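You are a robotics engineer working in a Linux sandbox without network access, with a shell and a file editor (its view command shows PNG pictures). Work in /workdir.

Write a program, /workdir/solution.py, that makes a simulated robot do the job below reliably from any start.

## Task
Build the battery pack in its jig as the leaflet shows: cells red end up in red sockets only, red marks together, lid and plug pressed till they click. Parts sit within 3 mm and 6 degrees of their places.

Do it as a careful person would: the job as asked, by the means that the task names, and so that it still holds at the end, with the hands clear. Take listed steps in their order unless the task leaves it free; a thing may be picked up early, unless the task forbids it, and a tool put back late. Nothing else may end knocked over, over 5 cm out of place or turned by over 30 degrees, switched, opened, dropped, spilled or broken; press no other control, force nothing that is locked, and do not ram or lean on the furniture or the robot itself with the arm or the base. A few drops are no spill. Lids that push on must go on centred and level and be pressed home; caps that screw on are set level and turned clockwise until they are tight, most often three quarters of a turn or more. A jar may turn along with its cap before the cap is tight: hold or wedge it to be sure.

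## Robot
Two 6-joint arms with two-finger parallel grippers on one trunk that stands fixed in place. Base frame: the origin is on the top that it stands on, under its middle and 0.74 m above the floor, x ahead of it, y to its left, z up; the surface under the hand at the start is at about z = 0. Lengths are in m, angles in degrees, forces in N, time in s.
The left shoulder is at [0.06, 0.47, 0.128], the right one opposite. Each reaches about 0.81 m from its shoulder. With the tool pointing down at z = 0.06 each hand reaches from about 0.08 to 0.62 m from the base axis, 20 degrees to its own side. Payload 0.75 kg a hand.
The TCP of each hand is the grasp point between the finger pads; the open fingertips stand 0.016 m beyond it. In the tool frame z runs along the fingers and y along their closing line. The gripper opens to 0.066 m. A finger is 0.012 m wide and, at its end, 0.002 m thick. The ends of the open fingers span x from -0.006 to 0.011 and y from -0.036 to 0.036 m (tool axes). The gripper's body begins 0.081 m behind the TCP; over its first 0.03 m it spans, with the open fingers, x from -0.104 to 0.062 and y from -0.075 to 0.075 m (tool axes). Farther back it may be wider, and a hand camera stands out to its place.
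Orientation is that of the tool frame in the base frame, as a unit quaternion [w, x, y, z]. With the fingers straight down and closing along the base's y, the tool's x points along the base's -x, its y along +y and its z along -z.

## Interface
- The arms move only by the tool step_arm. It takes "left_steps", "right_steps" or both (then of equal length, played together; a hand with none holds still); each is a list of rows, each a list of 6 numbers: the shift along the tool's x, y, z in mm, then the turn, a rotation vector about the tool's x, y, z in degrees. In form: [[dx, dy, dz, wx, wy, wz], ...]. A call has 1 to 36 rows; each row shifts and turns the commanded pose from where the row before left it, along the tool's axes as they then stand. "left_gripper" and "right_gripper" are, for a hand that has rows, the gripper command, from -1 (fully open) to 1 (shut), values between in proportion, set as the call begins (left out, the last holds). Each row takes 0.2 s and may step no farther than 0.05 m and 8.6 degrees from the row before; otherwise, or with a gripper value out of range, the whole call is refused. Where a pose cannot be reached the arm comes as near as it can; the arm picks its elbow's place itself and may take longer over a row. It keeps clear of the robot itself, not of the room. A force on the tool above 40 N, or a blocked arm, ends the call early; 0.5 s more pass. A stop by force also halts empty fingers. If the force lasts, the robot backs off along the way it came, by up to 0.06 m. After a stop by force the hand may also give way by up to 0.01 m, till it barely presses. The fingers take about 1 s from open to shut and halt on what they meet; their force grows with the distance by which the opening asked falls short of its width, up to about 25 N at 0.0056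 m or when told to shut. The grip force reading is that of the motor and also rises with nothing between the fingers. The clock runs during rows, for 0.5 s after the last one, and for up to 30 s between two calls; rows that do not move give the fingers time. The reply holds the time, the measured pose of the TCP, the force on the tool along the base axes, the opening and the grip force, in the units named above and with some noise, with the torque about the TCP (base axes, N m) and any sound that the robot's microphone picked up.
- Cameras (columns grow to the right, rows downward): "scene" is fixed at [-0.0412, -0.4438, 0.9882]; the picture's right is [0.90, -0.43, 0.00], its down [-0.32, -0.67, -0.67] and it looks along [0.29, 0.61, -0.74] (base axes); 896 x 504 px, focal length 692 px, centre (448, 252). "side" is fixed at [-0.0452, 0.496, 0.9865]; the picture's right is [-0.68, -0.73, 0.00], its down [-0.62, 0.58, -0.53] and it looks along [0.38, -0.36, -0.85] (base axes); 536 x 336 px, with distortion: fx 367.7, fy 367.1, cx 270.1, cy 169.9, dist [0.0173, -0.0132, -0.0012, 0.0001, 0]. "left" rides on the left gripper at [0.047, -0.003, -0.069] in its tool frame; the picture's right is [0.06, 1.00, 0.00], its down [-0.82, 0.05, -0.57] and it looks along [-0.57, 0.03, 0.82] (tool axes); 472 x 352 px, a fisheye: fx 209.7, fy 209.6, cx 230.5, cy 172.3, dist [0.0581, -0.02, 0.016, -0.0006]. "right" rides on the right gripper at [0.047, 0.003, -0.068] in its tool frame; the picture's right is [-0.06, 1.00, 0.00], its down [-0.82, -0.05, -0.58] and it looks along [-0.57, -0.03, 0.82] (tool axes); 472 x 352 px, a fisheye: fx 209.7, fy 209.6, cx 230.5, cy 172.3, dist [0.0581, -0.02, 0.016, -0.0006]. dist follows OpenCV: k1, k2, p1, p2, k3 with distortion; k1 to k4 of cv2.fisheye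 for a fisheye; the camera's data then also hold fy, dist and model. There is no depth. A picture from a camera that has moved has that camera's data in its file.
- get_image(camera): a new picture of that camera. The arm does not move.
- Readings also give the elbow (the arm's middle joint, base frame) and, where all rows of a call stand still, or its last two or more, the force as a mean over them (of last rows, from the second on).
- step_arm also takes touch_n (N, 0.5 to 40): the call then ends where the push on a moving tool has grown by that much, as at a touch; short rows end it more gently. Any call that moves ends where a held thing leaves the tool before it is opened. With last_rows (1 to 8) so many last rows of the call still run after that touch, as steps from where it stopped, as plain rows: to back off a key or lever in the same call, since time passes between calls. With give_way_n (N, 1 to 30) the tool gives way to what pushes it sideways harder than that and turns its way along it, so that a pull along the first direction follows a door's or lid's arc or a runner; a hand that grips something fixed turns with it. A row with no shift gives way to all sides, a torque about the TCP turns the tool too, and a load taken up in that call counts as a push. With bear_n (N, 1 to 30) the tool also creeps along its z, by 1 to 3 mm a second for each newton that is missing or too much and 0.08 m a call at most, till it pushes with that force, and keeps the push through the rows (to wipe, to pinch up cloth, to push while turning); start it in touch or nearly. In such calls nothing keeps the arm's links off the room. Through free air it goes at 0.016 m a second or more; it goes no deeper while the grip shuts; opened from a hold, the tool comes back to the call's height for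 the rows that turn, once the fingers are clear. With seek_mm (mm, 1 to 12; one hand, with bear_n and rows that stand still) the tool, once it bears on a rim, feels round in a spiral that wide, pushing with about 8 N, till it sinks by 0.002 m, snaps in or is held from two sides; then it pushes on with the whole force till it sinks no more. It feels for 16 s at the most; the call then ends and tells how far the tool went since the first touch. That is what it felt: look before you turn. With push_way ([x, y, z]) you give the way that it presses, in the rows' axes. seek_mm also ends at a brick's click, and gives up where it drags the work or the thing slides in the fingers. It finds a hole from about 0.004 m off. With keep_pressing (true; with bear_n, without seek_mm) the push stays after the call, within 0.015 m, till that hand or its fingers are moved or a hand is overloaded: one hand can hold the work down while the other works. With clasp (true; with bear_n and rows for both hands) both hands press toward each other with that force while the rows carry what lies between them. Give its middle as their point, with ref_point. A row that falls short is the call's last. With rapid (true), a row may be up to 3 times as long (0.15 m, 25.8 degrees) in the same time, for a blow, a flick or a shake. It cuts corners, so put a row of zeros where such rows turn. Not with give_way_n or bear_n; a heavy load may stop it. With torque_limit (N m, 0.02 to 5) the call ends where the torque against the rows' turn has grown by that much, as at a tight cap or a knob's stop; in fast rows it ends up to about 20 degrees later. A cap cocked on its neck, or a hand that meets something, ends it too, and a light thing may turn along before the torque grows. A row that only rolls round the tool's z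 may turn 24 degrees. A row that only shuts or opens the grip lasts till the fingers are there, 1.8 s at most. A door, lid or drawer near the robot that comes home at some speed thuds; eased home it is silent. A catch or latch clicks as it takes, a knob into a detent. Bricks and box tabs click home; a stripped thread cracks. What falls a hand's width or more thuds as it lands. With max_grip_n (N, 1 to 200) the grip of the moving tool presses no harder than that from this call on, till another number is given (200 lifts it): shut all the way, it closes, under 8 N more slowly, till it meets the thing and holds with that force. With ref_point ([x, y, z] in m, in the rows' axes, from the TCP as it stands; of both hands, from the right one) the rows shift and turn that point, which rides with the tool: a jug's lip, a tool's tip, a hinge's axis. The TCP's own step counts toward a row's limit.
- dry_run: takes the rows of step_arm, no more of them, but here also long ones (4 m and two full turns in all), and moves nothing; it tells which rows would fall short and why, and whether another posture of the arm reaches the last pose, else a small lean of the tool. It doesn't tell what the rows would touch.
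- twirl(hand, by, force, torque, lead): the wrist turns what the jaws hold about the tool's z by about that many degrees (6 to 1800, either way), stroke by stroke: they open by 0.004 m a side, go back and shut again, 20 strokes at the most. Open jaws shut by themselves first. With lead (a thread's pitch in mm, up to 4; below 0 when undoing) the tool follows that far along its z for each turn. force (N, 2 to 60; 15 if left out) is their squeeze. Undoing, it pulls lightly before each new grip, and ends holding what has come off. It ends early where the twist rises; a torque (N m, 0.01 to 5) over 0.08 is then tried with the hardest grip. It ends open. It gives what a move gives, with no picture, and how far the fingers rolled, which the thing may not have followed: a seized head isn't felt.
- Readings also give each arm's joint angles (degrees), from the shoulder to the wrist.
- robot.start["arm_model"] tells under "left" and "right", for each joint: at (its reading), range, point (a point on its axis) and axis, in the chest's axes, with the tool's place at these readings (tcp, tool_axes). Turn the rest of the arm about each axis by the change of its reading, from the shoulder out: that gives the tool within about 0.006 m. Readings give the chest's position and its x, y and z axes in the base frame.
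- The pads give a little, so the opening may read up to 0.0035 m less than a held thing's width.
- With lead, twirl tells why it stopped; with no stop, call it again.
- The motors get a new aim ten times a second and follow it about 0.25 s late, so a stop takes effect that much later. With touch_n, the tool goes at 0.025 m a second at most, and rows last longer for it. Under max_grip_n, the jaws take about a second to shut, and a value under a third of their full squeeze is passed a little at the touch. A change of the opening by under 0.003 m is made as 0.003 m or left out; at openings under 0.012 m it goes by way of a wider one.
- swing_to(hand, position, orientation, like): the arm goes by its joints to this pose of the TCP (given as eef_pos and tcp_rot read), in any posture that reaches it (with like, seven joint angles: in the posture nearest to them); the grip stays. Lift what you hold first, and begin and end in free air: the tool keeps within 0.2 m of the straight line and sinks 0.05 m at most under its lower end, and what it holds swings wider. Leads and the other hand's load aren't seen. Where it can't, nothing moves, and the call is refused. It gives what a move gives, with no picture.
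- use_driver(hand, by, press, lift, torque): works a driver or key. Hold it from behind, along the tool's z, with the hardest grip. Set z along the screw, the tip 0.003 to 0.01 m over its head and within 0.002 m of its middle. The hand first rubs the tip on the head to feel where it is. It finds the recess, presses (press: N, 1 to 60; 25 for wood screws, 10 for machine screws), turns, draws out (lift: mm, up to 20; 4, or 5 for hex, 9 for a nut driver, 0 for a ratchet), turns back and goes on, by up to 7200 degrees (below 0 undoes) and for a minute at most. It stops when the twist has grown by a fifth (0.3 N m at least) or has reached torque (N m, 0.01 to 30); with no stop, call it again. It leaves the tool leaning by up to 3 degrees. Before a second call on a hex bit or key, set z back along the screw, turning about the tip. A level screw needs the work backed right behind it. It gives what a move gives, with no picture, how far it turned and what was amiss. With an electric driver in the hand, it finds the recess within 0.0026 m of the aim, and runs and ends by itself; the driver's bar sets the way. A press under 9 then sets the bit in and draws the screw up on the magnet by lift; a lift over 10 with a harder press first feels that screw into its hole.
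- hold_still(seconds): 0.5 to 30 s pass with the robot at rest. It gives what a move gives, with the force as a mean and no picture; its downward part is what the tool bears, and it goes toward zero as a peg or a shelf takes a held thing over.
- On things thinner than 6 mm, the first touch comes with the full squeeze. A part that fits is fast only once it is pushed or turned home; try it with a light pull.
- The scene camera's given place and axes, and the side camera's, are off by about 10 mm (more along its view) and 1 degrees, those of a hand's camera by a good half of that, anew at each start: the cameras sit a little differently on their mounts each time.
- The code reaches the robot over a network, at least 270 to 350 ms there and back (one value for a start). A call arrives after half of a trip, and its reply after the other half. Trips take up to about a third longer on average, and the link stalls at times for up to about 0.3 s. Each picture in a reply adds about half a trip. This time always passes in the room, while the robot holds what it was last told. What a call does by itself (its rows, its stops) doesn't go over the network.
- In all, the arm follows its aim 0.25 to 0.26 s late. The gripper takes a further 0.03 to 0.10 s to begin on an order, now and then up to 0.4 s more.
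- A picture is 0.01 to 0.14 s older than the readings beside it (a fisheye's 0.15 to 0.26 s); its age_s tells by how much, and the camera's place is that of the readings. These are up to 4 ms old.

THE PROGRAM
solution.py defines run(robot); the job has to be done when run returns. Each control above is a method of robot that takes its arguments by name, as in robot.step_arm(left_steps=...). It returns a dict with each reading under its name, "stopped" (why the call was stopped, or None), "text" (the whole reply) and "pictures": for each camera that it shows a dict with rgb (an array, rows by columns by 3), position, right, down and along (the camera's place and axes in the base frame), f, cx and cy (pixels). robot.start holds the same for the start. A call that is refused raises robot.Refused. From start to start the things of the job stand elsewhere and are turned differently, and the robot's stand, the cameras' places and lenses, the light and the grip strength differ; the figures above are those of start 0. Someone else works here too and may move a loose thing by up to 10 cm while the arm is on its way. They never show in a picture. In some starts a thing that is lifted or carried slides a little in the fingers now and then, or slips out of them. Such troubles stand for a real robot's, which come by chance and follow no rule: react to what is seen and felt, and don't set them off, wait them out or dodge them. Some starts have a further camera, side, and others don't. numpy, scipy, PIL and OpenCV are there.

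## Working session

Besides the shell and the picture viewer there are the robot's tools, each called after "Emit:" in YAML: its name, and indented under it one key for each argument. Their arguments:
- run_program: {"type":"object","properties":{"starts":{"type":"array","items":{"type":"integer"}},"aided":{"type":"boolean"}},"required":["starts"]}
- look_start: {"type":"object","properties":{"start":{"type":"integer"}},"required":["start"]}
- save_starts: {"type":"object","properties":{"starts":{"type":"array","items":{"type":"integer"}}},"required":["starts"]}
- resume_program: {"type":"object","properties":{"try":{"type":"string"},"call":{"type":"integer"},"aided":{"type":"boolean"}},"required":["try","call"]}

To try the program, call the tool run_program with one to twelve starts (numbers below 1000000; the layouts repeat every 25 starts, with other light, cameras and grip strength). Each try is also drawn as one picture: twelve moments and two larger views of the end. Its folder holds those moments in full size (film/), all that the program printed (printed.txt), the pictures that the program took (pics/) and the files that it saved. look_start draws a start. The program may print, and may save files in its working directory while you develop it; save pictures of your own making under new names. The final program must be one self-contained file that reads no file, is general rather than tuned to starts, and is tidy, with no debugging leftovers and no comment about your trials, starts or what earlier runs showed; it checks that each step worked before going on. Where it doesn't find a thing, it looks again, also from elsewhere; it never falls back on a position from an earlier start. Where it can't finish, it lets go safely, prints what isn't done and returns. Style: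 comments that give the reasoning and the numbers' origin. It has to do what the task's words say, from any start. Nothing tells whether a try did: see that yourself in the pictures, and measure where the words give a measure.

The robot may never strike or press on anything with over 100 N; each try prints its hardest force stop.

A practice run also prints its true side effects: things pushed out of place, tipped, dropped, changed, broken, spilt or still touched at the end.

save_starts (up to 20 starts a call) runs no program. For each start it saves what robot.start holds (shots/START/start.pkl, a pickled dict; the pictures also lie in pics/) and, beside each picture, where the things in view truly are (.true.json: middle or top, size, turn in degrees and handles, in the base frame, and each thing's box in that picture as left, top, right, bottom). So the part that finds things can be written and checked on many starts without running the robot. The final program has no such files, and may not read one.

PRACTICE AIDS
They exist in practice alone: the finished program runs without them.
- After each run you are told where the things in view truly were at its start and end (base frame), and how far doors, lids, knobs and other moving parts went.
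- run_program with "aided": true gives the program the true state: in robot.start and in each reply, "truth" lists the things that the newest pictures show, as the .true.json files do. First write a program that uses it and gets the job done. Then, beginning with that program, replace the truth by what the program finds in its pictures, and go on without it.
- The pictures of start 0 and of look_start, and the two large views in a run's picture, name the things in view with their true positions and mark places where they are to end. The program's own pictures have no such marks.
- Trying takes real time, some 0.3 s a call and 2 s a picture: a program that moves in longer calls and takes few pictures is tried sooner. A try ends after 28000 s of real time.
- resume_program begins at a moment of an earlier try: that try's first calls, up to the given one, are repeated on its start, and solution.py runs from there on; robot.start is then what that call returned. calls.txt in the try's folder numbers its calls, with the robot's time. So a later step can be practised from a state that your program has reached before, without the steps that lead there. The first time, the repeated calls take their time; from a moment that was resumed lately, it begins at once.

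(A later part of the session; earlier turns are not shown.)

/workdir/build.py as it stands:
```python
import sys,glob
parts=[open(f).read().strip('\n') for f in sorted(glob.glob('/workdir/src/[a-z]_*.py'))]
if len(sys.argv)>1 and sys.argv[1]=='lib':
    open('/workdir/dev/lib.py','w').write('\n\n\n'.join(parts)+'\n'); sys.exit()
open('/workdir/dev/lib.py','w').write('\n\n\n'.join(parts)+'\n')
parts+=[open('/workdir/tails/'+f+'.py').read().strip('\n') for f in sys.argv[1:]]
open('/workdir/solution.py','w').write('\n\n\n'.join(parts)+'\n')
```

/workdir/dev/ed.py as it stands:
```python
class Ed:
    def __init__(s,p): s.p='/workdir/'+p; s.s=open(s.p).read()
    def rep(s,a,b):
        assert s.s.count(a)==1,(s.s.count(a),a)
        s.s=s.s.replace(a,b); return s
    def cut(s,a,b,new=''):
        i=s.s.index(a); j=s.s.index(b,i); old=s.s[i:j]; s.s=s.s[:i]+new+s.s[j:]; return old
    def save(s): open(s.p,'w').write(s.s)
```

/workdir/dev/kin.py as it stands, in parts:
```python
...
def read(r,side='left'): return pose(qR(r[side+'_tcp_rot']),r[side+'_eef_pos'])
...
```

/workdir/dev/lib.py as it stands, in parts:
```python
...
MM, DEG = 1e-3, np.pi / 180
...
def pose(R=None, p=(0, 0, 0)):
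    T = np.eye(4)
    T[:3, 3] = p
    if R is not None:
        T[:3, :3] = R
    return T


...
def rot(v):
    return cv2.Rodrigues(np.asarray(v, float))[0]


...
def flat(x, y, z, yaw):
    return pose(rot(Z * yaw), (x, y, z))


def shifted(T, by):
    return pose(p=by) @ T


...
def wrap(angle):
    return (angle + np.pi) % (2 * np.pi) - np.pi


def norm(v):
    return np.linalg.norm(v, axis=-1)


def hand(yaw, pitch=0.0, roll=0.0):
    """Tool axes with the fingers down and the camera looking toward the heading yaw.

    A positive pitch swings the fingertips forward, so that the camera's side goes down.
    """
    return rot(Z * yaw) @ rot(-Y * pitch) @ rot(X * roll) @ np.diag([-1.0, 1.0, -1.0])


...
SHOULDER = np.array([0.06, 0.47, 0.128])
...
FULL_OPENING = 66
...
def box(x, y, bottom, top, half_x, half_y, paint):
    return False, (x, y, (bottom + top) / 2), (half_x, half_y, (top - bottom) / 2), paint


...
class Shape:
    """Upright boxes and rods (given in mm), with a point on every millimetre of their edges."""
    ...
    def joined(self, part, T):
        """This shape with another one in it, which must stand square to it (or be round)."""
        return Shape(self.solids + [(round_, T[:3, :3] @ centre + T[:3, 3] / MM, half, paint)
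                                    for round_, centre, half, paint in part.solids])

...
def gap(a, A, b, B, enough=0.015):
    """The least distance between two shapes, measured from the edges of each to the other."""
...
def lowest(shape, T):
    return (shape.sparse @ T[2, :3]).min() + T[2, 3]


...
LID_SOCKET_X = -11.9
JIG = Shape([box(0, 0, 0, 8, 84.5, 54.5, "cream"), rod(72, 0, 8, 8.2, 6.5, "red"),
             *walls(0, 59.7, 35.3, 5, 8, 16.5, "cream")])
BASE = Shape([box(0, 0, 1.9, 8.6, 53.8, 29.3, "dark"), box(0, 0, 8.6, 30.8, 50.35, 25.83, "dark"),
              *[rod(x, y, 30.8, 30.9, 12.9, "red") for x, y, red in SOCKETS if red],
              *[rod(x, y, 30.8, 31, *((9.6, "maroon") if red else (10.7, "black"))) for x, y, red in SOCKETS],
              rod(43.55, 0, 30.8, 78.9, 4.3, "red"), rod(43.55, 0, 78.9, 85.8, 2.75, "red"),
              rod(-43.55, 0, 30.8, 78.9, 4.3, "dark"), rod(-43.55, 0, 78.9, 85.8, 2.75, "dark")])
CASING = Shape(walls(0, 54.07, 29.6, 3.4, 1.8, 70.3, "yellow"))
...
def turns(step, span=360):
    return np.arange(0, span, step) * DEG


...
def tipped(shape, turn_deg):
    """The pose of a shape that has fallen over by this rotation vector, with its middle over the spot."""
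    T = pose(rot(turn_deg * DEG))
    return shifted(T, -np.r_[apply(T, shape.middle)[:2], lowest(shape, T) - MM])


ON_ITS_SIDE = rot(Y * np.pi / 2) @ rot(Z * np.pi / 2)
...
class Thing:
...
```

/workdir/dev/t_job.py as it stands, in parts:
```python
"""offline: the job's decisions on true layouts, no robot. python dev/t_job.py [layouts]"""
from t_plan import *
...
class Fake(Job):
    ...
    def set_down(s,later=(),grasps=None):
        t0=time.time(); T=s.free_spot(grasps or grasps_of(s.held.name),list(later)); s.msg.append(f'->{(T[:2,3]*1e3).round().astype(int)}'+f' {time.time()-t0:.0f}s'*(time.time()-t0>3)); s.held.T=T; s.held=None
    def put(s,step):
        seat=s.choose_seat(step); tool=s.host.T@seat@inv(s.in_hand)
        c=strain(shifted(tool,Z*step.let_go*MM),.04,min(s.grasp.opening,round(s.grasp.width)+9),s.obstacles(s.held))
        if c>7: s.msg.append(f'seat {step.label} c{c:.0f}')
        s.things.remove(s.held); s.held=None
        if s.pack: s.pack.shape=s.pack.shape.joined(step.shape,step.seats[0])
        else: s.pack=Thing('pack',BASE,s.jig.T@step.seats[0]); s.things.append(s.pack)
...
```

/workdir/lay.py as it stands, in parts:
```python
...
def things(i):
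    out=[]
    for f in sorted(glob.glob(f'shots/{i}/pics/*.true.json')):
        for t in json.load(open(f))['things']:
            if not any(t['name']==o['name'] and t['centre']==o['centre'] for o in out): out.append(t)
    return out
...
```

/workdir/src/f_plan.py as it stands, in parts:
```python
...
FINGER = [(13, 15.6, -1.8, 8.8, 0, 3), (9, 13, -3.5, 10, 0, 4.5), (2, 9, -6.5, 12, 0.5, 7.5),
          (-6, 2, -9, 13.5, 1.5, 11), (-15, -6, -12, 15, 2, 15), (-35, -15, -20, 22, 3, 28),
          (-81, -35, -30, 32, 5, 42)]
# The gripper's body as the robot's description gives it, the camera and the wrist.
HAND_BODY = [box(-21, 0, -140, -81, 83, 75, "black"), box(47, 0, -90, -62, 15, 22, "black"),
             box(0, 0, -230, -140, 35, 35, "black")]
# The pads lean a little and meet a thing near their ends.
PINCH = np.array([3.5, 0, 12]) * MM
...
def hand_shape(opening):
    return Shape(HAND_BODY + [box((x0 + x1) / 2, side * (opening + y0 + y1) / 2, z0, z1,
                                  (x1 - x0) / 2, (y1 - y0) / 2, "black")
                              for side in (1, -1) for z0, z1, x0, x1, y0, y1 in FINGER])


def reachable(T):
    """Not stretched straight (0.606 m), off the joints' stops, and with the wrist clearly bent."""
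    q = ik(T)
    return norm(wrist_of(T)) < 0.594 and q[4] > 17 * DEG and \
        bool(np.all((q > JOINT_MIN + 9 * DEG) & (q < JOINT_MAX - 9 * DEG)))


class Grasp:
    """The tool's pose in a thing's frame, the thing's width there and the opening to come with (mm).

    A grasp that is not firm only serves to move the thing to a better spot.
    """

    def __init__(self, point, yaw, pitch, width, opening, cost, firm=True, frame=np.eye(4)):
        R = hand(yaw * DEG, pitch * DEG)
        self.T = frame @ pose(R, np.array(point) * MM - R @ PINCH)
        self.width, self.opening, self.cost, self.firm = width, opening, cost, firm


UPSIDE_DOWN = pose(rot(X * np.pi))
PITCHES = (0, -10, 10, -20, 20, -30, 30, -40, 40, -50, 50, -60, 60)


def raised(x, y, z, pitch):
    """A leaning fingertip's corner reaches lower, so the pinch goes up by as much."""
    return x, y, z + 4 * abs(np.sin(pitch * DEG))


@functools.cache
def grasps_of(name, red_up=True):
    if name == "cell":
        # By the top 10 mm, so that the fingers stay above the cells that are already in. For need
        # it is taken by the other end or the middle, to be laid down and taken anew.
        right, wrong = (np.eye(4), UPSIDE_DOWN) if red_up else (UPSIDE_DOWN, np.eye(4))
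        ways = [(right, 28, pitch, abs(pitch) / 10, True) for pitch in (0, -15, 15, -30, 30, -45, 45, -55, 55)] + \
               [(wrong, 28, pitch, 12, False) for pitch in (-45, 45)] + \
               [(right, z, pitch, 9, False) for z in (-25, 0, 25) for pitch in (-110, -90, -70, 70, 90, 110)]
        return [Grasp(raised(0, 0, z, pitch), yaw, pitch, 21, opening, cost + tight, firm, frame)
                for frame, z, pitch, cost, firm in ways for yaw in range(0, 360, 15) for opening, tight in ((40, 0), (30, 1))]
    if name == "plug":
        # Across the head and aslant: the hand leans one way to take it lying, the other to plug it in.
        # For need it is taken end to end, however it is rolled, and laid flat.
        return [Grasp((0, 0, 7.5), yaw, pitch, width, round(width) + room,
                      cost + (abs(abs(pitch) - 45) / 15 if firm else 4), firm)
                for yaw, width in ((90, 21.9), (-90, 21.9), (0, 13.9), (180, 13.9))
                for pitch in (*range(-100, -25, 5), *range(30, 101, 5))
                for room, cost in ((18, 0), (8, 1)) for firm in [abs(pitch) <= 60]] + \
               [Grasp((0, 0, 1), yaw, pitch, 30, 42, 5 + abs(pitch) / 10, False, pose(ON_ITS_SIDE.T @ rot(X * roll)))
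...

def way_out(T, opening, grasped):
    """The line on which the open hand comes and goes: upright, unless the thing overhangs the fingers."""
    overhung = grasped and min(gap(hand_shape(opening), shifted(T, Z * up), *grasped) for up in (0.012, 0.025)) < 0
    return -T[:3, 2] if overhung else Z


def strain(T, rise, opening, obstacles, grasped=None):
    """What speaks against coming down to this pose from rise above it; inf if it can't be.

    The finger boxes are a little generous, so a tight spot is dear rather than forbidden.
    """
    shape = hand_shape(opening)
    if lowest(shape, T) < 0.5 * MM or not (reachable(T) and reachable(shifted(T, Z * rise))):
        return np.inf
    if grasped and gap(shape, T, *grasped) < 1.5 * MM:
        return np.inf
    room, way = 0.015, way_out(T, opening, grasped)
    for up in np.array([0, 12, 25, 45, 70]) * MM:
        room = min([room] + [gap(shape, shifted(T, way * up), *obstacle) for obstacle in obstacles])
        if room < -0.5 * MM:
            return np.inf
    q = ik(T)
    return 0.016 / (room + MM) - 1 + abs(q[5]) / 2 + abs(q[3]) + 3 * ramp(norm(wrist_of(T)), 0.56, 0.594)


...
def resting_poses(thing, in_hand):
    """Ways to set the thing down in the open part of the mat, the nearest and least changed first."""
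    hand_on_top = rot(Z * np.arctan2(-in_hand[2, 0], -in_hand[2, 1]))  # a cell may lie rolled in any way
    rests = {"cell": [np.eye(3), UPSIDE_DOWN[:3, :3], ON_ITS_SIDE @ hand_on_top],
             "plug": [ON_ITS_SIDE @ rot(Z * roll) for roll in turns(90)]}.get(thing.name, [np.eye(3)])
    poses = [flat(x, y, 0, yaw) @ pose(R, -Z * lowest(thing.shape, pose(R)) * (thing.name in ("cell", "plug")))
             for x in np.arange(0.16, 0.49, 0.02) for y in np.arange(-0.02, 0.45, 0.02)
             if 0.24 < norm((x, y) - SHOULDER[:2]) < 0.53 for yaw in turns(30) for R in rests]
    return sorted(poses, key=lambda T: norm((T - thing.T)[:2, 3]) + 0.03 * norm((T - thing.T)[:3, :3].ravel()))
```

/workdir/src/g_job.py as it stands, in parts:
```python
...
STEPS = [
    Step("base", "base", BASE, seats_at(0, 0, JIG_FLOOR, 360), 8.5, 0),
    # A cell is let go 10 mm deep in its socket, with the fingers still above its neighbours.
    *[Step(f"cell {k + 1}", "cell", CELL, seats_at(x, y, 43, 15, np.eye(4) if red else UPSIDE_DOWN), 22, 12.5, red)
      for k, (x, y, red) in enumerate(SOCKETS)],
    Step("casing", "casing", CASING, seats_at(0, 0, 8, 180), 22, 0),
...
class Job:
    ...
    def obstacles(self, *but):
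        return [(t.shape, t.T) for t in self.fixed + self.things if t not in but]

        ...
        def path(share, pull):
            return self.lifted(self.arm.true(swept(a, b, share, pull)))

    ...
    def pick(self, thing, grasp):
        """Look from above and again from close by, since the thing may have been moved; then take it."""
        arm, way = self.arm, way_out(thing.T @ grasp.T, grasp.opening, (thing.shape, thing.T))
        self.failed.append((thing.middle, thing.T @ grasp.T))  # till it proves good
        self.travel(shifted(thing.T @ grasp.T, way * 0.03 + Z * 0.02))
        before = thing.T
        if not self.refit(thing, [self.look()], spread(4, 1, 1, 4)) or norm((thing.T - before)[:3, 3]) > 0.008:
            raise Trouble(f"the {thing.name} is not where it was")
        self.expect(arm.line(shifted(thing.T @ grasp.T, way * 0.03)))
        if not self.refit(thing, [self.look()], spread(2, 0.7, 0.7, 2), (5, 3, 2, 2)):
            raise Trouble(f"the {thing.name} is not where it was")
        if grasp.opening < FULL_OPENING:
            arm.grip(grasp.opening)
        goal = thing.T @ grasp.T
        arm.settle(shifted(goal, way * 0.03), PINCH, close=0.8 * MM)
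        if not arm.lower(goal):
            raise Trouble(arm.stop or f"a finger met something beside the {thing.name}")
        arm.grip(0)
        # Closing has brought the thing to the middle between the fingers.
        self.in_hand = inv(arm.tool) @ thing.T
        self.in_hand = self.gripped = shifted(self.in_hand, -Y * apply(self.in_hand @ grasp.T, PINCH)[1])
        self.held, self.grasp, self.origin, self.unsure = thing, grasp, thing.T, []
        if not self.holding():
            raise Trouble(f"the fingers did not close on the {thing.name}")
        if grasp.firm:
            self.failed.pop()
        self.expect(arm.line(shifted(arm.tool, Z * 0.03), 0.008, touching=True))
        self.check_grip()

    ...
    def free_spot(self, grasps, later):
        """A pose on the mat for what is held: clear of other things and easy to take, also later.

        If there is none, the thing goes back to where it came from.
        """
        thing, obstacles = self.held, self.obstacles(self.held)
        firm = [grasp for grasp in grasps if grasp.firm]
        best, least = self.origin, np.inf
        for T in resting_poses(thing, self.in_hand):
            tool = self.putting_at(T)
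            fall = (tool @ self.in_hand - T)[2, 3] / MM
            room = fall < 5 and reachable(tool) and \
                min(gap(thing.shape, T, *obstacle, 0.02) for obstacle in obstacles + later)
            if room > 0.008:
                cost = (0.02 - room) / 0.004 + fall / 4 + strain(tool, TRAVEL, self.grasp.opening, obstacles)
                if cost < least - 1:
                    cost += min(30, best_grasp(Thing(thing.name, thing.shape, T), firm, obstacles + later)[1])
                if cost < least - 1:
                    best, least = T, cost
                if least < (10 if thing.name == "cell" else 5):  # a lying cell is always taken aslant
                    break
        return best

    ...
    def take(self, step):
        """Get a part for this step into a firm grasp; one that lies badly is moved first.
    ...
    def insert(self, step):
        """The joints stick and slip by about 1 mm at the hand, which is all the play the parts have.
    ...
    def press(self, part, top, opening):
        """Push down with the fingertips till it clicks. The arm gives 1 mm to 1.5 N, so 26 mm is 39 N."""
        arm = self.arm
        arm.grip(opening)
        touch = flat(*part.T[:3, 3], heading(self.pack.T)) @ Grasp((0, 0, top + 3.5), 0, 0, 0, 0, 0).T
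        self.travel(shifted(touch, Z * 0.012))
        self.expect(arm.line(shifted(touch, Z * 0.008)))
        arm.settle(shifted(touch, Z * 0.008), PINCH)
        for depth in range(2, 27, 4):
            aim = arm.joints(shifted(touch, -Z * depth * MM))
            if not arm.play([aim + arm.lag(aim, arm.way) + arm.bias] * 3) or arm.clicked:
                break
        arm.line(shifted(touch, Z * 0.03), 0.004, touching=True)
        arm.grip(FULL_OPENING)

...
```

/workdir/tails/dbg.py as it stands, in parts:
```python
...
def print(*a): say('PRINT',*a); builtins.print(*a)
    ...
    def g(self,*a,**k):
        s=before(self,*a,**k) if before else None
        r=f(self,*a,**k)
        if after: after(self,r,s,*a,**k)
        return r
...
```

```bash
cd /workdir && cp -r src src_v1 && cat > /tmp/e4.py <<'EOF'
import sys; sys.path.insert(0,'/workdir/dev')
from ed import Ed
e=Ed('src/f_plan.py')
e.cut('class Grasp:','def way_out','''class Grasp:
    """The tool's pose in a thing's frame, the thing's width there and the opening to come with (mm).

    Only a grasp without detours is firm enough to put the thing in. The others serve to lay it
    down better: detours tells how often it has to be taken anew.
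    """

    def __init__(self, point, yaw, pitch=0, width=0, opening=0, cost=0, detours=0, frame=np.eye(4)):
        R = hand(yaw * DEG, pitch * DEG)
        self.T = frame @ pose(R, np.array(point) * MM - R @ PINCH)
        self.width, self.opening, self.cost, self.detours = width, opening, cost, int(detours)


UPSIDE_DOWN = pose(rot(X * np.pi))
PITCHES = (0, -10, 10, -20, 20, -30, 30, -40, 40, -50, 50, -60, 60)


def raised(x, y, z, pitch):
    """A leaning fingertip's corner reaches lower, so the pinch goes up by as much."""
    return x, y, z + 4 * abs(np.sin(pitch * DEG))


def cell_grasps(red_up):
    """By the top 10 mm, so that the fingers stay above the cells that are already in. For need
    it is taken by the other end or the middle, to be laid down and taken anew."""
    right, wrong = (np.eye(4), UPSIDE_DOWN) if red_up else (UPSIDE_DOWN, np.eye(4))
    ways = [(right, 28, pitch, abs(pitch) / 10, 0) for pitch in (0, -15, 15, -30, 30, -45, 45, -55, 55)]
    ways += [(wrong, 28, pitch, 12, 1) for pitch in (-45, 45)]
    ways += [(right, z, pitch, 9, 1) for z in (-25, 0, 25) for pitch in (-110, -90, -70, 70, 90, 110)]
    return [Grasp(raised(0, 0, z, pitch), yaw, pitch, 21, opening, cost + tight, detours, frame)
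            for frame, z, pitch, cost, detours in ways
            for yaw in range(0, 360, 15) for opening, tight in ((40, 0), (30, 1))]


def plug_grasps():
    """Across the head and aslant: the hand leans one way to take it lying, the other to plug it in.
    For need it is taken end to end, however it is rolled."""
    across = [Grasp((0, 0, 7.5), yaw, pitch, width, round(width) + room,
                    tight + (4 if steep else abs(abs(pitch) - 45) / 15), steep)
              for yaw, width in ((90, 21.9), (-90, 21.9), (0, 13.9), (180, 13.9))
              for pitch in (*range(-100, -25, 5), *range(30, 101, 5))
              for room, tight in ((18, 0), (8, 1)) for steep in [abs(pitch) > 60]]
    return across + [Grasp((0, 0, 1), yaw, pitch, 30, 42, 5 + abs(pitch) / 10, 1, pose(ON_ITS_SIDE.T @ rot(X * roll)))
                     for yaw in (90, -90) for pitch in (0, -20, 20) for roll in turns(90)]


def block_grasps(height, width, handles):
    """Across the width near the middle, so that it hangs level. For need by one of the handles
    (point, yaw, width): taken there aslant, even a part that lies on its side can be stood up."""
    across = [Grasp(raised(x, 0, height, pitch), yaw, pitch, width, FULL_OPENING,
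                    (abs(pitch) + abs(x)) / 10 + askew, askew)
              for x in (0, -10, 10, -25, 25) for yaw in (0, 180) for pitch in PITCHES
              for askew in [abs(pitch) > 20 or abs(x) > 10]]
    return across + [Grasp(raised(*point, pitch), yaw, pitch, width, round(width) + 16, 5 + abs(pitch) / 10, 1)
                     for point, yaw, width in handles for pitch in PITCHES]


def casing_grasps():
    """Its walls are the handles. A lying casing is 4 mm longer than the jaws open, but its upper
    wall fits between them from rim to rim when the hand leans by 30 degrees, one finger inside."""
    ends = [((x, y, z), yaw, 3.2) for x in (-52.5, 52.5) for yaw in (90, -90) for y, z in ((0, 60), (-6, 63), (6, 63))]
    sides = [((0, y, 60), yaw, 3.2) for y in (-28, 28) for yaw in (0, 180)]
    return block_grasps(54, 59.2, ends + sides) + [
        Grasp((0, 0, -21), yaw, pitch, 60, FULL_OPENING, 16 + abs(pitch) / 10, 2,
              pose(rot(-X * side * (90 + 30 * way) * DEG), np.array([0, 28 * side, 35.5 + 1.2 * way]) * MM))
        for side in (1, -1) for way in (1, -1) for yaw in (0, 180) for pitch in (0, -20, 20)]


@functools.cache
def grasps_of(name, red_up=True):
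    if name == "base":
        return block_grasps(20, 51.7, [((x, 0, 55), yaw, 8.6) for x in (-43.55, 43.55) for yaw in range(0, 360, 30)])
    if name == "lid":
        return block_grasps(6, 58.8, [((LID_SOCKET_X, 0, 18.5), yaw, 22.7 if yaw % 180 else 15.2)
                                      for yaw in range(0, 360, 90)])
    return cell_grasps(red_up) if name == "cell" else plug_grasps() if name == "plug" else casing_grasps()


''')
e.rep('''             "plug": [ON_ITS_SIDE @ rot(Z * roll) for roll in turns(90)]}.get(thing.name, [np.eye(3)])
    poses = [flat(x, y, 0, yaw) @ pose(R, -Z * lowest(thing.shape, pose(R)) * (thing.name in ("cell", "plug")))
''','''             "plug": [ON_ITS_SIDE @ rot(Z * roll) for roll in turns(90)],
             "casing": [rot(X * roll * DEG) for roll in (0, 90, -90)]}.get(thing.name, [np.eye(3)])
    rests = [pose(R, Z * max(0, -lowest(thing.shape, pose(R)))) for R in rests]
    poses = [flat(x, y, 0, yaw) @ rest
''')
e.rep("for yaw in turns(30) for R in rests]","for yaw in turns(30) for rest in rests]")
e.save()
e=Ed('src/g_job.py')
e.rep('''        if grasp.firm:
            self.failed.pop()''','''        if not grasp.detours:
            self.failed.pop()''')
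e.rep('''            if grasp.firm:
                return
''','''            if not grasp.detours:
                return
''')
e.rep('''        firm = [grasp for grasp in grasps if grasp.firm]
''','''        better = [grasp for grasp in grasps if grasp.detours < max(1, self.grasp.detours)]
        enough = 16 if self.grasp.detours > 1 else 10 if thing.name == "cell" else 5  # lying, it is taken aslant
''')
e.rep("thing.shape, T), firm, obstacles + later)","thing.shape, T), better, obstacles + later)")
e.rep('''                if least < (10 if thing.name == "cell" else 5):  # a lying cell is always taken aslant
''','''                if least < enough:
''')
e.rep("Grasp((0, 0, top + 3.5), 0, 0, 0, 0, 0).T","Grasp((0, 0, top + 3.5), 0).T")
e.save()
import re
for f in ('dev/t_job.py','tails/dbg.py'):
    s=open('/workdir/'+f).read(); s=s.replace('g.firm','(not g.detours)'); open('/workdir/'+f,'w').write(s)
EOF
python /tmp/e4.py && python build.py lib && cat > dev/t_job3.py <<'EOF'
"""offline: casing lying at random places with the pack in the jig"""
from t_job import *
rng=np.random.default_rng(int(sys.argv[1]))
for n in range(int(sys.argv[2])):
    j=Fake(int(rng.integers(25))); j.things=[t for t in j.things if t.name not in('cell','base','casing')]
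    j.pack=Thing('pack',functools.reduce(lambda s,st:s.joined(st.shape,st.seats[0]),STEPS[1:7],BASE),j.jig.T@STEPS[0].seats[0]); j.things.append(j.pack)
    step=STEPS[7]
    while 1:
        T=flat(rng.uniform(.12,.52),rng.uniform(-.06,.30),0,rng.uniform(0,6.3))@tipped(CASING,X*90*rng.choice([1,-1]))
        if min(gap(CASING,T,*o) for o in j.obstacles() if o[0] is not JIG)>0.0005 and gap(CASING,T,JIG,j.jig.T)>0: break
    c=Thing('casing',CASING,T); j.things.append(c); t0=time.time(); r=(c.middle-SHOULDER)[:2]; m=c.middle
    try: j.take(step); j.put(step)
    except Trouble as e: j.msg.append(f'TROUBLE {str(e)[-22:]}')
    print((m[:2]*1e3).round(),round(norm(r),2),round(wrap(np.arctan2(T[1,2],T[0,2])-np.arctan2(r[1],r[0]))/DEG),f'{time.time()-t0:.0f}s','; '.join(j.msg).replace('casing',''),flush=True)
EOF
(python dev/t_job3.py 1 25 > /tmp/a.txt 2>&1 & python dev/t_job.py > /tmp/b.txt 2>&1; wait; cut -c1-170 /tmp/a.txt; grep -c TROUBLE /tmp/b.txt; grep casing /tmp/b.txt | cut -c1-100)
```

```text
[201.  34.] 0.46 -107 1s * c17 w60 t30; ->[220  40]; * c10 w3 t70; ->[200  40]
[508. 126.] 0.56 -11 1s * c17 w60 t30; ->[480 180]; * c11 w3 t60; ->[480 180]
[421.  -7.] 0.6 -101 1s * c10 w3 t60; ->[480 160]
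[153. 248.] 0.24 -72 0s * c9 w3 t70; ->[180 260]
[206. 170.] 0.33 -95 0s * c9 w3 t70; ->[240 180]
[180. 114.] 0.38 124 0s * c10 w3 t70; ->[160  80]
[488. 238.] 0.49 -102 0s * c10 w3 t60; ->[480 260]
[218. 217.] 0.3 -136 0s * c10 w3 t70; ->[260 200]
[145. 237.] 0.25 39 1s * c17 w60 t30; ->[160 240]; * c12 w3 t50; ->[160 240]
[162. 168.] 0.32 119 0s * c11 w3 t50; ->[160 140]
[199. 299.] 0.22 49 1s * c17 w60 t30; ->[180 260]; * c9 w3 t70; ->[180 260]
[149.  33.] 0.45 -96 1s * c17 w60 t30; ->[180  40]; * c10 w3 t70; ->[180  40]
[171.  75.] 0.41 136 0s * c10 w3 t70; ->[160  40]
[266. 101.] 0.42 -76 0s * c10 w3 t60; ->[260 120]
[201.  42.] 0.45 95 0s * c9 w3 t70; ->[160  40]
[238. 245.] 0.29 7 1s * c17 w60 t30; ->[180 260]; * c9 w3 t50; ->[180 260]
[195.  81.] 0.41 -115 0s * c10 w3 t70; ->[200  80]
[496.  12.] 0.63 -47 1s * c19 w60 t36; ->[320  60]; * c11 w3 t50; ->[280  60]
[509.  43.] 0.62 -136 0s * c11 w3 t50; ->[480 160]
[204. 266.] 0.25 -29 0s * c9 w3 t50; ->[220 280]
[520.  34.] 0.63 -100 0s * c15 w3 t60; ->[480 160]
[424. -50.] 0.64 126 0s * c12 w3 t50; ->[360  40]
[311. -14.] 0.55 53 1s * c17 w60 t30; ->[280   0]; * c11 w3 t60; ->[280   0]
[413. 157.] 0.47 -125 1s * c10 w3 t60; ->[440 160]
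[221. -33.] 0.53 150 0s * c11 w3 t70; ->[220 -20]
0
2 3s n12 casing* c9 w3 t30; ->[480 160]
4 4s n13 casing* c7 w59 t40; ->[480 160]; lid* c7 w23 t20; ->[340  20]; plug* c4 w22 t0; ->[480 440]
5 3s n12 casing* c5 w59 t30; ->[480 160]
6 5s n12 casing* c6 w59 t40; ->[360  40]
8 5s n11 casing* c7 w3 t20; ->[480 160]; plug* c5 w22 t0; ->[480 260]
10 5s n13 casing* c7 w3 t20; ->[380  60]
13 3s n12 casing c4 w59 t20
15 5s n13 casing* c6 w59 t40; ->[480 160]; plug* c4 w22 t5; ->[460 320]
16 3s n12 casing* c6 w3 t10; ->[480 160]
22 3s n12 casing* c7 w3 t20; ->[380  60]; plug* c4 w22 t0; ->[440 440]
24 3s n12 casing* c6 w3 t10; ->[380  60]
```

```bash
cd /workdir && cat > /tmp/e5.py <<'EOF'
import sys; sys.path.insert(0,'/workdir/dev')
from ed import Ed
e=Ed('src/f_plan.py')
e.rep('''HAND_BODY = [box(-21, 0, -140, -81, 83, 75, "black"), box(47, 0, -90, -62, 15, 22, "black"),
             box(0, 0, -230, -140, 35, 35, "black")]
''','''HAND_BODY = Shape([box(-21, 0, -140, -81, 83, 75, "black"), box(47, 0, -90, -62, 15, 22, "black"),
                   box(0, 0, -230, -140, 35, 35, "black")])
''')
e.rep('''    return Shape(HAND_BODY + [box((x0 + x1) / 2, side * (opening + y0 + y1) / 2, z0, z1,
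                                  (x1 - x0) / 2, (y1 - y0) / 2, "black")
                              for side in (1, -1) for z0, z1, x0, x1, y0, y1 in FINGER])
''','''    return Shape(HAND_BODY.solids + [
        box((x0 + x1) / 2, side * (opening + y0 + y1) / 2, z0, z1, (x1 - x0) / 2, (y1 - y0) / 2, "black")
        for side in (1, -1) for z0, z1, x0, x1, y0, y1 in FINGER])
''')
e.rep('''    if lowest(shape, T) < 0.5 * MM or not (reachable(T) and reachable(shifted(T, Z * rise))):
        return np.inf
''','''    if lowest(shape, T) < 0.5 * MM or lowest(HAND_BODY, T) < 10 * MM:
        return np.inf
    if not (reachable(T) and reachable(shifted(T, Z * rise))):
        return np.inf
''')
e.save()
EOF
python /tmp/e5.py && python build.py lib && cp /tmp/b.txt /tmp/b0.txt && (python dev/t_job3.py 1 25 > /tmp/a.txt 2>&1 & python dev/t_job.py > /tmp/b.txt 2>&1; wait; grep -c "t70" /tmp/a.txt; grep TROU /tmp/a.txt;  diff <(sed 's/ [0-9]*s / /' /tmp/b.txt) <(sed 's/ [0-9]*s / /' /tmp/b0.txt)); echo "FORCE={'casing':(.35,.6)}" > tails/f3.py; python build.py dbg f3 drop
```

```text
0
```

Emit:
run_program:
  starts: [40,48,49,66,67,68]
  aided: true

```text
start 40: the program ran to its end; ended at 972 s after 594 calls; force stops 0; side effects: none; picture: runs/028_start40/film.png
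truly, at the start (base frame, m): pack base middle [0.199, 0.189, 0.043], turned 2.0 degrees; pack cell middle [0.227, 0.272, 0.035], turned -152.0 degrees; pack cell middle [0.298, 0.414, 0.04], turned -90.0 degrees; pack cell middle [0.388, 0.503, 0.035], turned 122.0 degrees; pack cell middle [0.35, 0.366, 0.04], turned -90.0 degrees; pack cell middle [0.499, 0.271, 0.035], turned -112.0 degrees; pack cell middle [0.402, 0.414, 0.04], turned -90.0 degrees; pack casing middle [0.482, -0.044, 0.035], turned -36.0 degrees; contact lid middle [0.327, 0.005, 0.01], turned -87.0 degrees; safety plug middle [0.523, 0.389, 0.011], turned 97.0 degrees; cell stand middle [0.35, 0.39, 0.011], turned -90.0 degrees; motor arm middle [0.387, -0.273, 0.018], turned -89.0 degrees; motor arm middle [0.458, -0.273, 0.018], turned -86.0 degrees; motor arm middle [0.315, -0.273, 0.018], turned -93.0 degrees; plug stand middle [0.493, 0.393, 0.007], turned -61.0 degrees; leaflet middle [0.679, -0.505, 0.133], turned -90.0 degrees
truly, at the end (base frame, m): pack base middle [0.359, 0.215, 0.051], turned -90.0 degrees; pack cell middle [0.347, 0.19, 0.051], turned 179.0 degrees; pack cell middle [0.347, 0.215, 0.051], turned -121.0 degrees; pack cell middle [0.347, 0.24, 0.051], turned 33.0 degrees; pack cell middle [0.372, 0.24, 0.051], turned -122.0 degrees; pack cell middle [0.372, 0.215, 0.051], turned -79.0 degrees; pack cell middle [0.372, 0.19, 0.051], turned -62.0 degrees; pack casing middle [0.552, 0.208, 0.061], turned 42.0 degrees; contact lid middle [0.327, 0.005, 0.01], turned -87.0 degrees; safety plug middle [0.523, 0.389, 0.011], turned 97.0 degrees; speed controller middle [0.275, -0.14, 0.005], turned -82.0 degrees; motor arm middle [0.387, -0.273, 0.018], turned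 -89.0 degrees; flight controller middle [0.355, -0.14, 0.005], turned -104.0 degrees; motor arm middle [0.458, -0.273, 0.018], turned -86.0 degrees; motor arm middle [0.315, -0.273, 0.018], turned -93.0 degrees; flight camera middle [0.425, -0.141, 0.013], turned -78.0 degrees
base: it is not in its seat
casing: a finger met something beside the casing
casing: the held thing left the tool
casing: no casing is to be seen
casing: no casing is to be seen
casing: no casing is to be seen
casing: no casing is to be seen
casing: no casing is to be seen
casing: no casing is to be seen
Stopped: gave up on the casing.
Not done: casing, lid, plug, pack in the jig.

start 48: the program ran to its end; ended at 941 s after 583 calls; force stops 0; side effects: none; picture: runs/028_start48/film.png
truly, at the start (base frame, m): pack base middle [0.205, 0.159, 0.043], turned -62.0 degrees; pack cell middle [0.207, 0.36, 0.035], turned 152.0 degrees; pack cell middle [0.295, 0.411, 0.04], turned -90.0 degrees; pack cell middle [0.227, 0.406, 0.035], turned -116.0 degrees; pack cell middle [0.347, 0.363, 0.04], turned -90.0 degrees; pack cell middle [0.438, 0.375, 0.035], turned -95.0 degrees; pack cell middle [0.399, 0.411, 0.04], turned -90.0 degrees; pack casing middle [0.272, -0.012, 0.035], turned 114.0 degrees; contact lid middle [0.437, 0.04, 0.01], turned -110.0 degrees; safety plug middle [0.508, 0.308, 0.007], turned -145.0 degrees; speed controller middle [0.275, -0.14, 0.005], turned -82.0 degrees; flight controller middle [0.355, -0.14, 0.005], turned -104.0 degrees; flight camera middle [0.425, -0.141, 0.013], turned -78.0 degrees; cell stand middle [0.347, 0.387, 0.011], turned -90.0 degrees; click-in battery middle [0.515, -0.17, 0.015], turned -95.0 degrees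; motor arm middle [0.315, -0.273, 0.018], turned -93.0 degrees
truly, at the end (base frame, m): pack base middle [0.36, 0.215, 0.051], turned -90.0 degrees; pack cell middle [0.348, 0.24, 0.051], turned 137.0 degrees; pack cell middle [0.348, 0.215, 0.051], turned -124.0 degrees; pack cell middle [0.348, 0.19, 0.051], turned -176.0 degrees; pack cell middle [0.372, 0.19, 0.051], turned -33.0 degrees; pack cell middle [0.373, 0.215, 0.051], turned -78.0 degrees; pack cell middle [0.373, 0.24, 0.051], turned -123.0 degrees; pack casing middle [0.361, 0.214, 0.051], turned 90.0 degrees; contact lid middle [0.36, 0.215, 0.097], turned -90.0 degrees; safety plug middle [0.36, 0.227, 0.113], turned 90.0 degrees; cell stand middle [0.347, 0.387, 0.011], turned -90.0 degrees; motor arm middle [0.315, -0.273, 0.018], turned -93.0 degrees; motor arm middle [0.252, -0.273, 0.018], turned -88.0 degrees; motor arm middle [0.387, -0.273, 0.018], turned -89.0 degrees; plug stand middle [0.485, 0.375, 0.007], turned -90.0 degrees; motor arm middle [0.458, -0.273, 0.018], turned -86.0 degrees
casing: the held thing left the tool
The battery pack is built.

start 49: the program ran to its end; ended at 1024 s after 632 calls; force stops 0; side effects: none; picture: runs/028_start49/film.png
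truly, at the start (base frame, m): pack base middle [0.142, 0.211, 0.043], turned 10.0 degrees; pack cell middle [0.243, 0.243, 0.035], turned -171.0 degrees; pack cell middle [0.233, 0.419, 0.04], turned -82.0 degrees; pack cell middle [0.284, 0.426, 0.04], turned -82.0 degrees; pack cell middle [0.291, 0.378, 0.04], turned -82.0 degrees; pack cell middle [0.496, 0.283, 0.035], turned -45.0 degrees; pack cell middle [0.336, 0.433, 0.04], turned -82.0 degrees; pack casing middle [0.474, 0.049, 0.035], turned 63.0 degrees; contact lid middle [0.27, 0.033, 0.01], turned -104.0 degrees; safety plug middle [0.472, 0.412, 0.011], turned 119.0 degrees; cell stand middle [0.287, 0.402, 0.011], turned -82.0 degrees; motor arm middle [0.387, -0.273, 0.018], turned -89.0 degrees; motor arm middle [0.458, -0.273, 0.018], turned -86.0 degrees; motor arm middle [0.315, -0.273, 0.018], turned -93.0 degrees; plug stand middle [0.456, 0.437, 0.007], turned -62.0 degrees; leaflet middle [0.679, -0.505, 0.133], turned -90.0 degrees
truly, at the end (base frame, m): pack base middle [0.36, 0.215, 0.051], turned -90.0 degrees; pack cell middle [0.349, 0.239, 0.051], turned 146.0 degrees; pack cell middle [0.348, 0.215, 0.051], turned -114.0 degrees; pack cell middle [0.348, 0.19, 0.051], turned -109.0 degrees; pack cell middle [0.372, 0.189, 0.051], turned 169.0 degrees; pack cell middle [0.372, 0.215, 0.051], turned -12.0 degrees; pack cell middle [0.372, 0.239, 0.051], turned -114.0 degrees; pack casing middle [0.418, 0.023, 0.03], turned 46.0 degrees; contact lid middle [0.27, 0.033, 0.01], turned -104.0 degrees; safety plug middle [0.417, 0.388, 0.007], turned 121.0 degrees; flight camera middle [0.425, -0.141, 0.013], turned -78.0 degrees; flight controller middle [0.355, -0.14, 0.005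], turned -104.0 degrees; speed controller middle [0.275, -0.14, 0.005], turned -82.0 degrees; click-in battery middle [0.515, -0.17, 0.015], turned -95.0 degrees; motor arm middle [0.387, -0.273, 0.018], turned -89.0 degrees; leaflet middle [0.659, 0.134, 0.133], turned -92.0 degrees
casing: the held thing left the tool
casing: the casing is not where it was
casing: the casing is not where it was
casing: the casing is not where it was
casing: the casing is not where it was
casing: the casing is not where it was
casing: the casing is not where it was
casing: the casing is not where it was
Stopped: gave up on the casing.
Not done: casing, lid, plug, pack in the jig.

start 66: the program ran to its end; ended at 1035 s after 628 calls; force stops 0; side effects: none; picture: runs/028_start66/film.png
truly, at the start (base frame, m): pack base middle [0.17, 0.215, 0.043], turned 124.0 degrees; pack cell middle [0.298, 0.082, 0.035], turned 0.0 degrees; pack cell middle [0.245, 0.412, 0.04], turned -93.0 degrees; pack cell middle [0.272, 0.489, 0.035], turned 127.0 degrees; pack cell middle [0.295, 0.362, 0.04], turned -93.0 degrees; pack cell middle [0.479, 0.202, 0.035], turned -151.0 degrees; pack cell middle [0.349, 0.407, 0.04], turned -93.0 degrees; pack casing middle [0.508, 0.109, 0.035], turned -130.0 degrees; contact lid middle [0.381, 0.007, 0.01], turned 105.0 degrees; safety plug middle [0.531, 0.342, 0.007], turned -28.0 degrees; motor arm middle [0.387, -0.273, 0.018], turned -89.0 degrees; motor arm middle [0.458, -0.273, 0.018], turned -86.0 degrees; cell stand middle [0.296, 0.386, 0.011], turned -93.0 degrees; motor arm middle [0.315, -0.273, 0.018], turned -93.0 degrees; leaflet middle [0.679, -0.505, 0.133], turned -90.0 degrees; motor arm middle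 [0.252, -0.273, 0.018], turned -88.0 degrees
truly, at the end (base frame, m): pack base middle [0.359, 0.215, 0.051], turned -90.0 degrees; pack cell middle [0.347, 0.24, 0.051], turned -33.0 degrees; pack cell middle [0.371, 0.24, 0.051], turned -124.0 degrees; pack cell middle [0.347, 0.19, 0.051], turned 51.0 degrees; pack cell middle [0.371, 0.191, 0.051], turned 164.0 degrees; pack cell middle [0.372, 0.216, 0.051], turned -124.0 degrees; pack cell middle [0.347, 0.215, 0.051], turned -124.0 degrees; pack casing middle [0.523, 0.165, 0.03], turned -110.0 degrees; contact lid middle [0.381, 0.007, 0.01], turned 105.0 degrees; safety plug middle [0.531, 0.342, 0.007], turned -28.0 degrees; speed controller middle [0.275, -0.14, 0.005], turned -82.0 degrees; flight controller middle [0.355, -0.14, 0.005], turned -104.0 degrees; motor arm middle [0.387, -0.273, 0.018], turned -89.0 degrees; motor arm middle [0.458, -0.273, 0.018], turned -86.0 degrees; motor arm middle [0.315, -0.273, 0.018], turned -93.0 degrees; flight camera middle [0.425, -0.141, 0.013], turned -78.0 degrees
base: the base is not where it was
casing: the held thing left the tool
casing: the casing is not where it was
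casing: the casing is not where it was
casing: the casing is not where it was
casing: the casing is not where it was
casing: no casing is to be seen
casing: the casing is not where it was
casing: no casing is to be seen
Stopped: gave up on the casing.
Not done: casing, lid, plug, pack in the jig.

start 67: the program ran to its end; ended at 1106 s after 648 calls; force stops 0; side effects: none; picture: runs/028_start67/film.png
truly, at the start (base frame, m): pack base middle [0.181, 0.173, 0.043], turned -29.0 degrees; pack cell middle [0.185, 0.303, 0.035], turned -42.0 degrees; pack cell middle [0.302, 0.407, 0.04], turned -97.0 degrees; pack cell middle [0.329, 0.49, 0.035], turned -34.0 degrees; pack cell middle [0.348, 0.353, 0.04], turned -97.0 degrees; pack cell middle [0.499, 0.098, 0.035], turned -99.0 degrees; pack cell middle [0.405, 0.395, 0.04], turned -97.0 degrees; pack casing middle [0.206, 0.003, 0.035], turned -100.0 degrees; contact lid middle [0.396, 0.018, 0.01], turned 61.0 degrees; safety plug middle [0.481, 0.288, 0.007], turned -116.0 degrees; motor arm middle [0.387, -0.273, 0.018], turned -89.0 degrees; motor arm middle [0.458, -0.273, 0.018], turned -86.0 degrees; motor arm middle [0.315, -0.273, 0.018], turned -93.0 degrees; leaflet middle [0.679, -0.505, 0.133], turned -90.0 degrees; motor arm middle [0.252, -0.273, 0.018], turned -88.0 degrees; cell stand middle [0.351, 0.377, 0.011], turned -97.0 degrees
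truly, at the end (base frame, m): pack base middle [0.361, 0.214, 0.051], turned -90.0 degrees; pack cell middle [0.348, 0.24, 0.051], turned -74.0 degrees; pack cell middle [0.348, 0.214, 0.051], turned -126.0 degrees; pack cell middle [0.373, 0.214, 0.051], turned -34.0 degrees; pack cell middle [0.373, 0.189, 0.051], turned 146.0 degrees; pack cell middle [0.349, 0.189, 0.051], turned 49.0 degrees; pack cell middle [0.372, 0.239, 0.051], turned -124.0 degrees; pack casing middle [0.36, 0.214, 0.051], turned -90.0 degrees; contact lid middle [0.361, 0.214, 0.097], turned -90.0 degrees; safety plug middle [0.36, 0.227, 0.113], turned 89.0 degrees; cell stand middle [0.35, 0.377, 0.011], turned -96.0 degrees; motor arm middle [0.387, -0.273, 0.018], turned -89.0 degrees; motor arm middle [0.458, -0.273, 0.018], turned -86.0 degrees; plug stand middle [0.485, 0.375, 0.007], turned -90.0 degrees; motor arm middle [0.315, -0.273, 0.018], turned -93.0 degrees; leaflet middle [0.679, -0.505, 0.133], turned -90.0 degrees
casing: the held thing left the tool
The battery pack is built.

start 68: the program ran to its end; ended at 1022 s after 598 calls; force stops 0; side effects: none; picture: runs/028_start68/film.png
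truly, at the start (base frame, m): pack base middle [0.178, -0.053, 0.043], turned -129.0 degrees; pack cell middle [0.253, 0.217, 0.035], turned -142.0 degrees; pack cell middle [0.196, 0.378, 0.04], turned -76.0 degrees; pack cell middle [0.298, 0.466, 0.035], turned 5.0 degrees; pack cell middle [0.258, 0.343, 0.04], turned -76.0 degrees; pack cell middle [0.408, 0.331, 0.035], turned -21.0 degrees; pack cell middle [0.297, 0.402, 0.04], turned -76.0 degrees; pack casing middle [0.5, 0.255, 0.035], turned -140.0 degrees; contact lid middle [0.438, 0.067, 0.01], turned -102.0 degrees; safety plug middle [0.55, 0.449, 0.007], turned -76.0 degrees; motor arm middle [0.387, -0.273, 0.018], turned -89.0 degrees; motor arm middle [0.458, -0.273, 0.018], turned -86.0 degrees; motor arm middle [0.315, -0.273, 0.018], turned -93.0 degrees; leaflet middle [0.679, -0.505, 0.133], turned -90.0 degrees; motor arm middle [0.252, -0.273, 0.018], turned -88.0 degrees; cell stand middle [0.252, 0.367, 0.011], turned -76.0 degrees
truly, at the end (base frame, m): pack base middle [0.361, 0.214, 0.051], turned -90.0 degrees; pack cell middle [0.348, 0.19, 0.051], turned -176.0 degrees; pack cell middle [0.372, 0.189, 0.051], turned -1.0 degrees; pack cell middle [0.373, 0.215, 0.051], turned 9.0 degrees; pack cell middle [0.373, 0.239, 0.051], turned -91.0 degrees; pack cell middle [0.348, 0.239, 0.051], turned -100.0 degrees; pack cell middle [0.348, 0.214, 0.051], turned -101.0 degrees; pack casing middle [0.361, 0.214, 0.051], turned -90.0 degrees; contact lid middle [0.361, 0.214, 0.097], turned -91.0 degrees; safety plug middle [0.36, 0.226, 0.113], turned 89.0 degrees; motor arm middle [0.387, -0.273, 0.018], turned -89.0 degrees; cell stand middle [0.252, 0.367, 0.011], turned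 -76.0 degrees; motor arm middle [0.458, -0.273, 0.018], turned -86.0 degrees; motor arm middle [0.315, -0.273, 0.018], turned -93.0 degrees; plug stand middle [0.485, 0.375, 0.007], turned -90.0 degrees; leaflet middle [0.679, -0.505, 0.133], turned -90.0 degrees
base: the base is not where it was
casing: the held thing left the tool
The battery pack is built.
```

```bash
cd /workdir && python dev/summ.py 028 | sed -E 's/~\+[0-9]+s//g' | cut -c1-600
```

```text
start40 FAILED base:1!<it is not in its seat> casing:0(Fca)<a finger met something beside the c>![DROP forced0.53]![MISSED pack casing [0.552, 0.208, 0.061] tilt 142]<no casing is to be seen>xN<gave up on the casing.><casing, lid, plug, pack in the jig.> t 972.2 cpu 74
start48 BUILT base:1 c2:4 casing:1{thud'] o}[DROP forced0.45]![odd pack casing [0.291, 0.123, 0.039] tilt 8] lid:1P pack in the jig:0 t 941.1 cpu 40
start49 FAILED pre:0(Fpl) casing:0(Fca)[DROP forced0.44]![odd pack casing [0.403, 0.043, 0.03] tilt 90](Fca)<the casing is not where it was>![odd pack casing [0.405, 0.041, 0.03] tilt 90](Fca)<the casing is not where it was>![odd pack casing [0.407, 0.037, 0.03] tilt 90](Fca)<the casing is not where it was>![odd pack casing [0.41, 0.034, 0.03] tilt 90](Fca)<the casing is not where it was>![odd pack casing [0.412, 0.031, 0.03] tilt 90](Fca)<the casing is not where it was>![odd pack casing [0.414, 0.028, 0.03] tilt 90](Fca)<the casing is not where it was>![odd pack casing [0.416, 0.026, 0.03] ti
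start66 FAILED base:1<the base is not where it was>! c1:1 c2:1 casing:0(Fca){thud'] o}[DROP forced0.58]![odd pack casing [0.506, 0.179, 0.03] tilt 90](Fca)<the casing is not where it was>![odd pack casing [0.507, 0.176, 0.03] tilt 90](Fca)<the casing is not where it was>![odd pack casing [0.511, 0.174, 0.03] tilt 90](Fca)<the casing is not where it was>![odd pack casing [0.517, 0.17, 0.03] tilt 90](Fca)<the casing is not where it was>![MISSED pack casing [0.519, 0.167, 0.03] tilt 90]<no casing is to be seen>![odd pack casing [0.519, 0.167, 0.03] tilt 90](Fca)<the casing is not where it was>![M
start67 BUILT c1:1 casing:2{thud'] o}[DROP forced0.45]![odd pack casing [0.244, 0.023, 0.03] tilt 90](Fca) lid:1P plug:1s(Fpl) pack in the jig:0 t 1105.4 cpu 41
start68 BUILT base:1<the base is not where it was>! casing:1[DROP forced0.47]![odd pack casing [0.522, 0.183, 0.035] tilt 180] lid:1[MISSED pack casing [0.36, 0.215, 0.051] tilt 180] plug:1s[MISSED pack casing [0.36, 0.215, 0.051] tilt 180]! pack in the jig:0 t 1022.1 cpu 46
```

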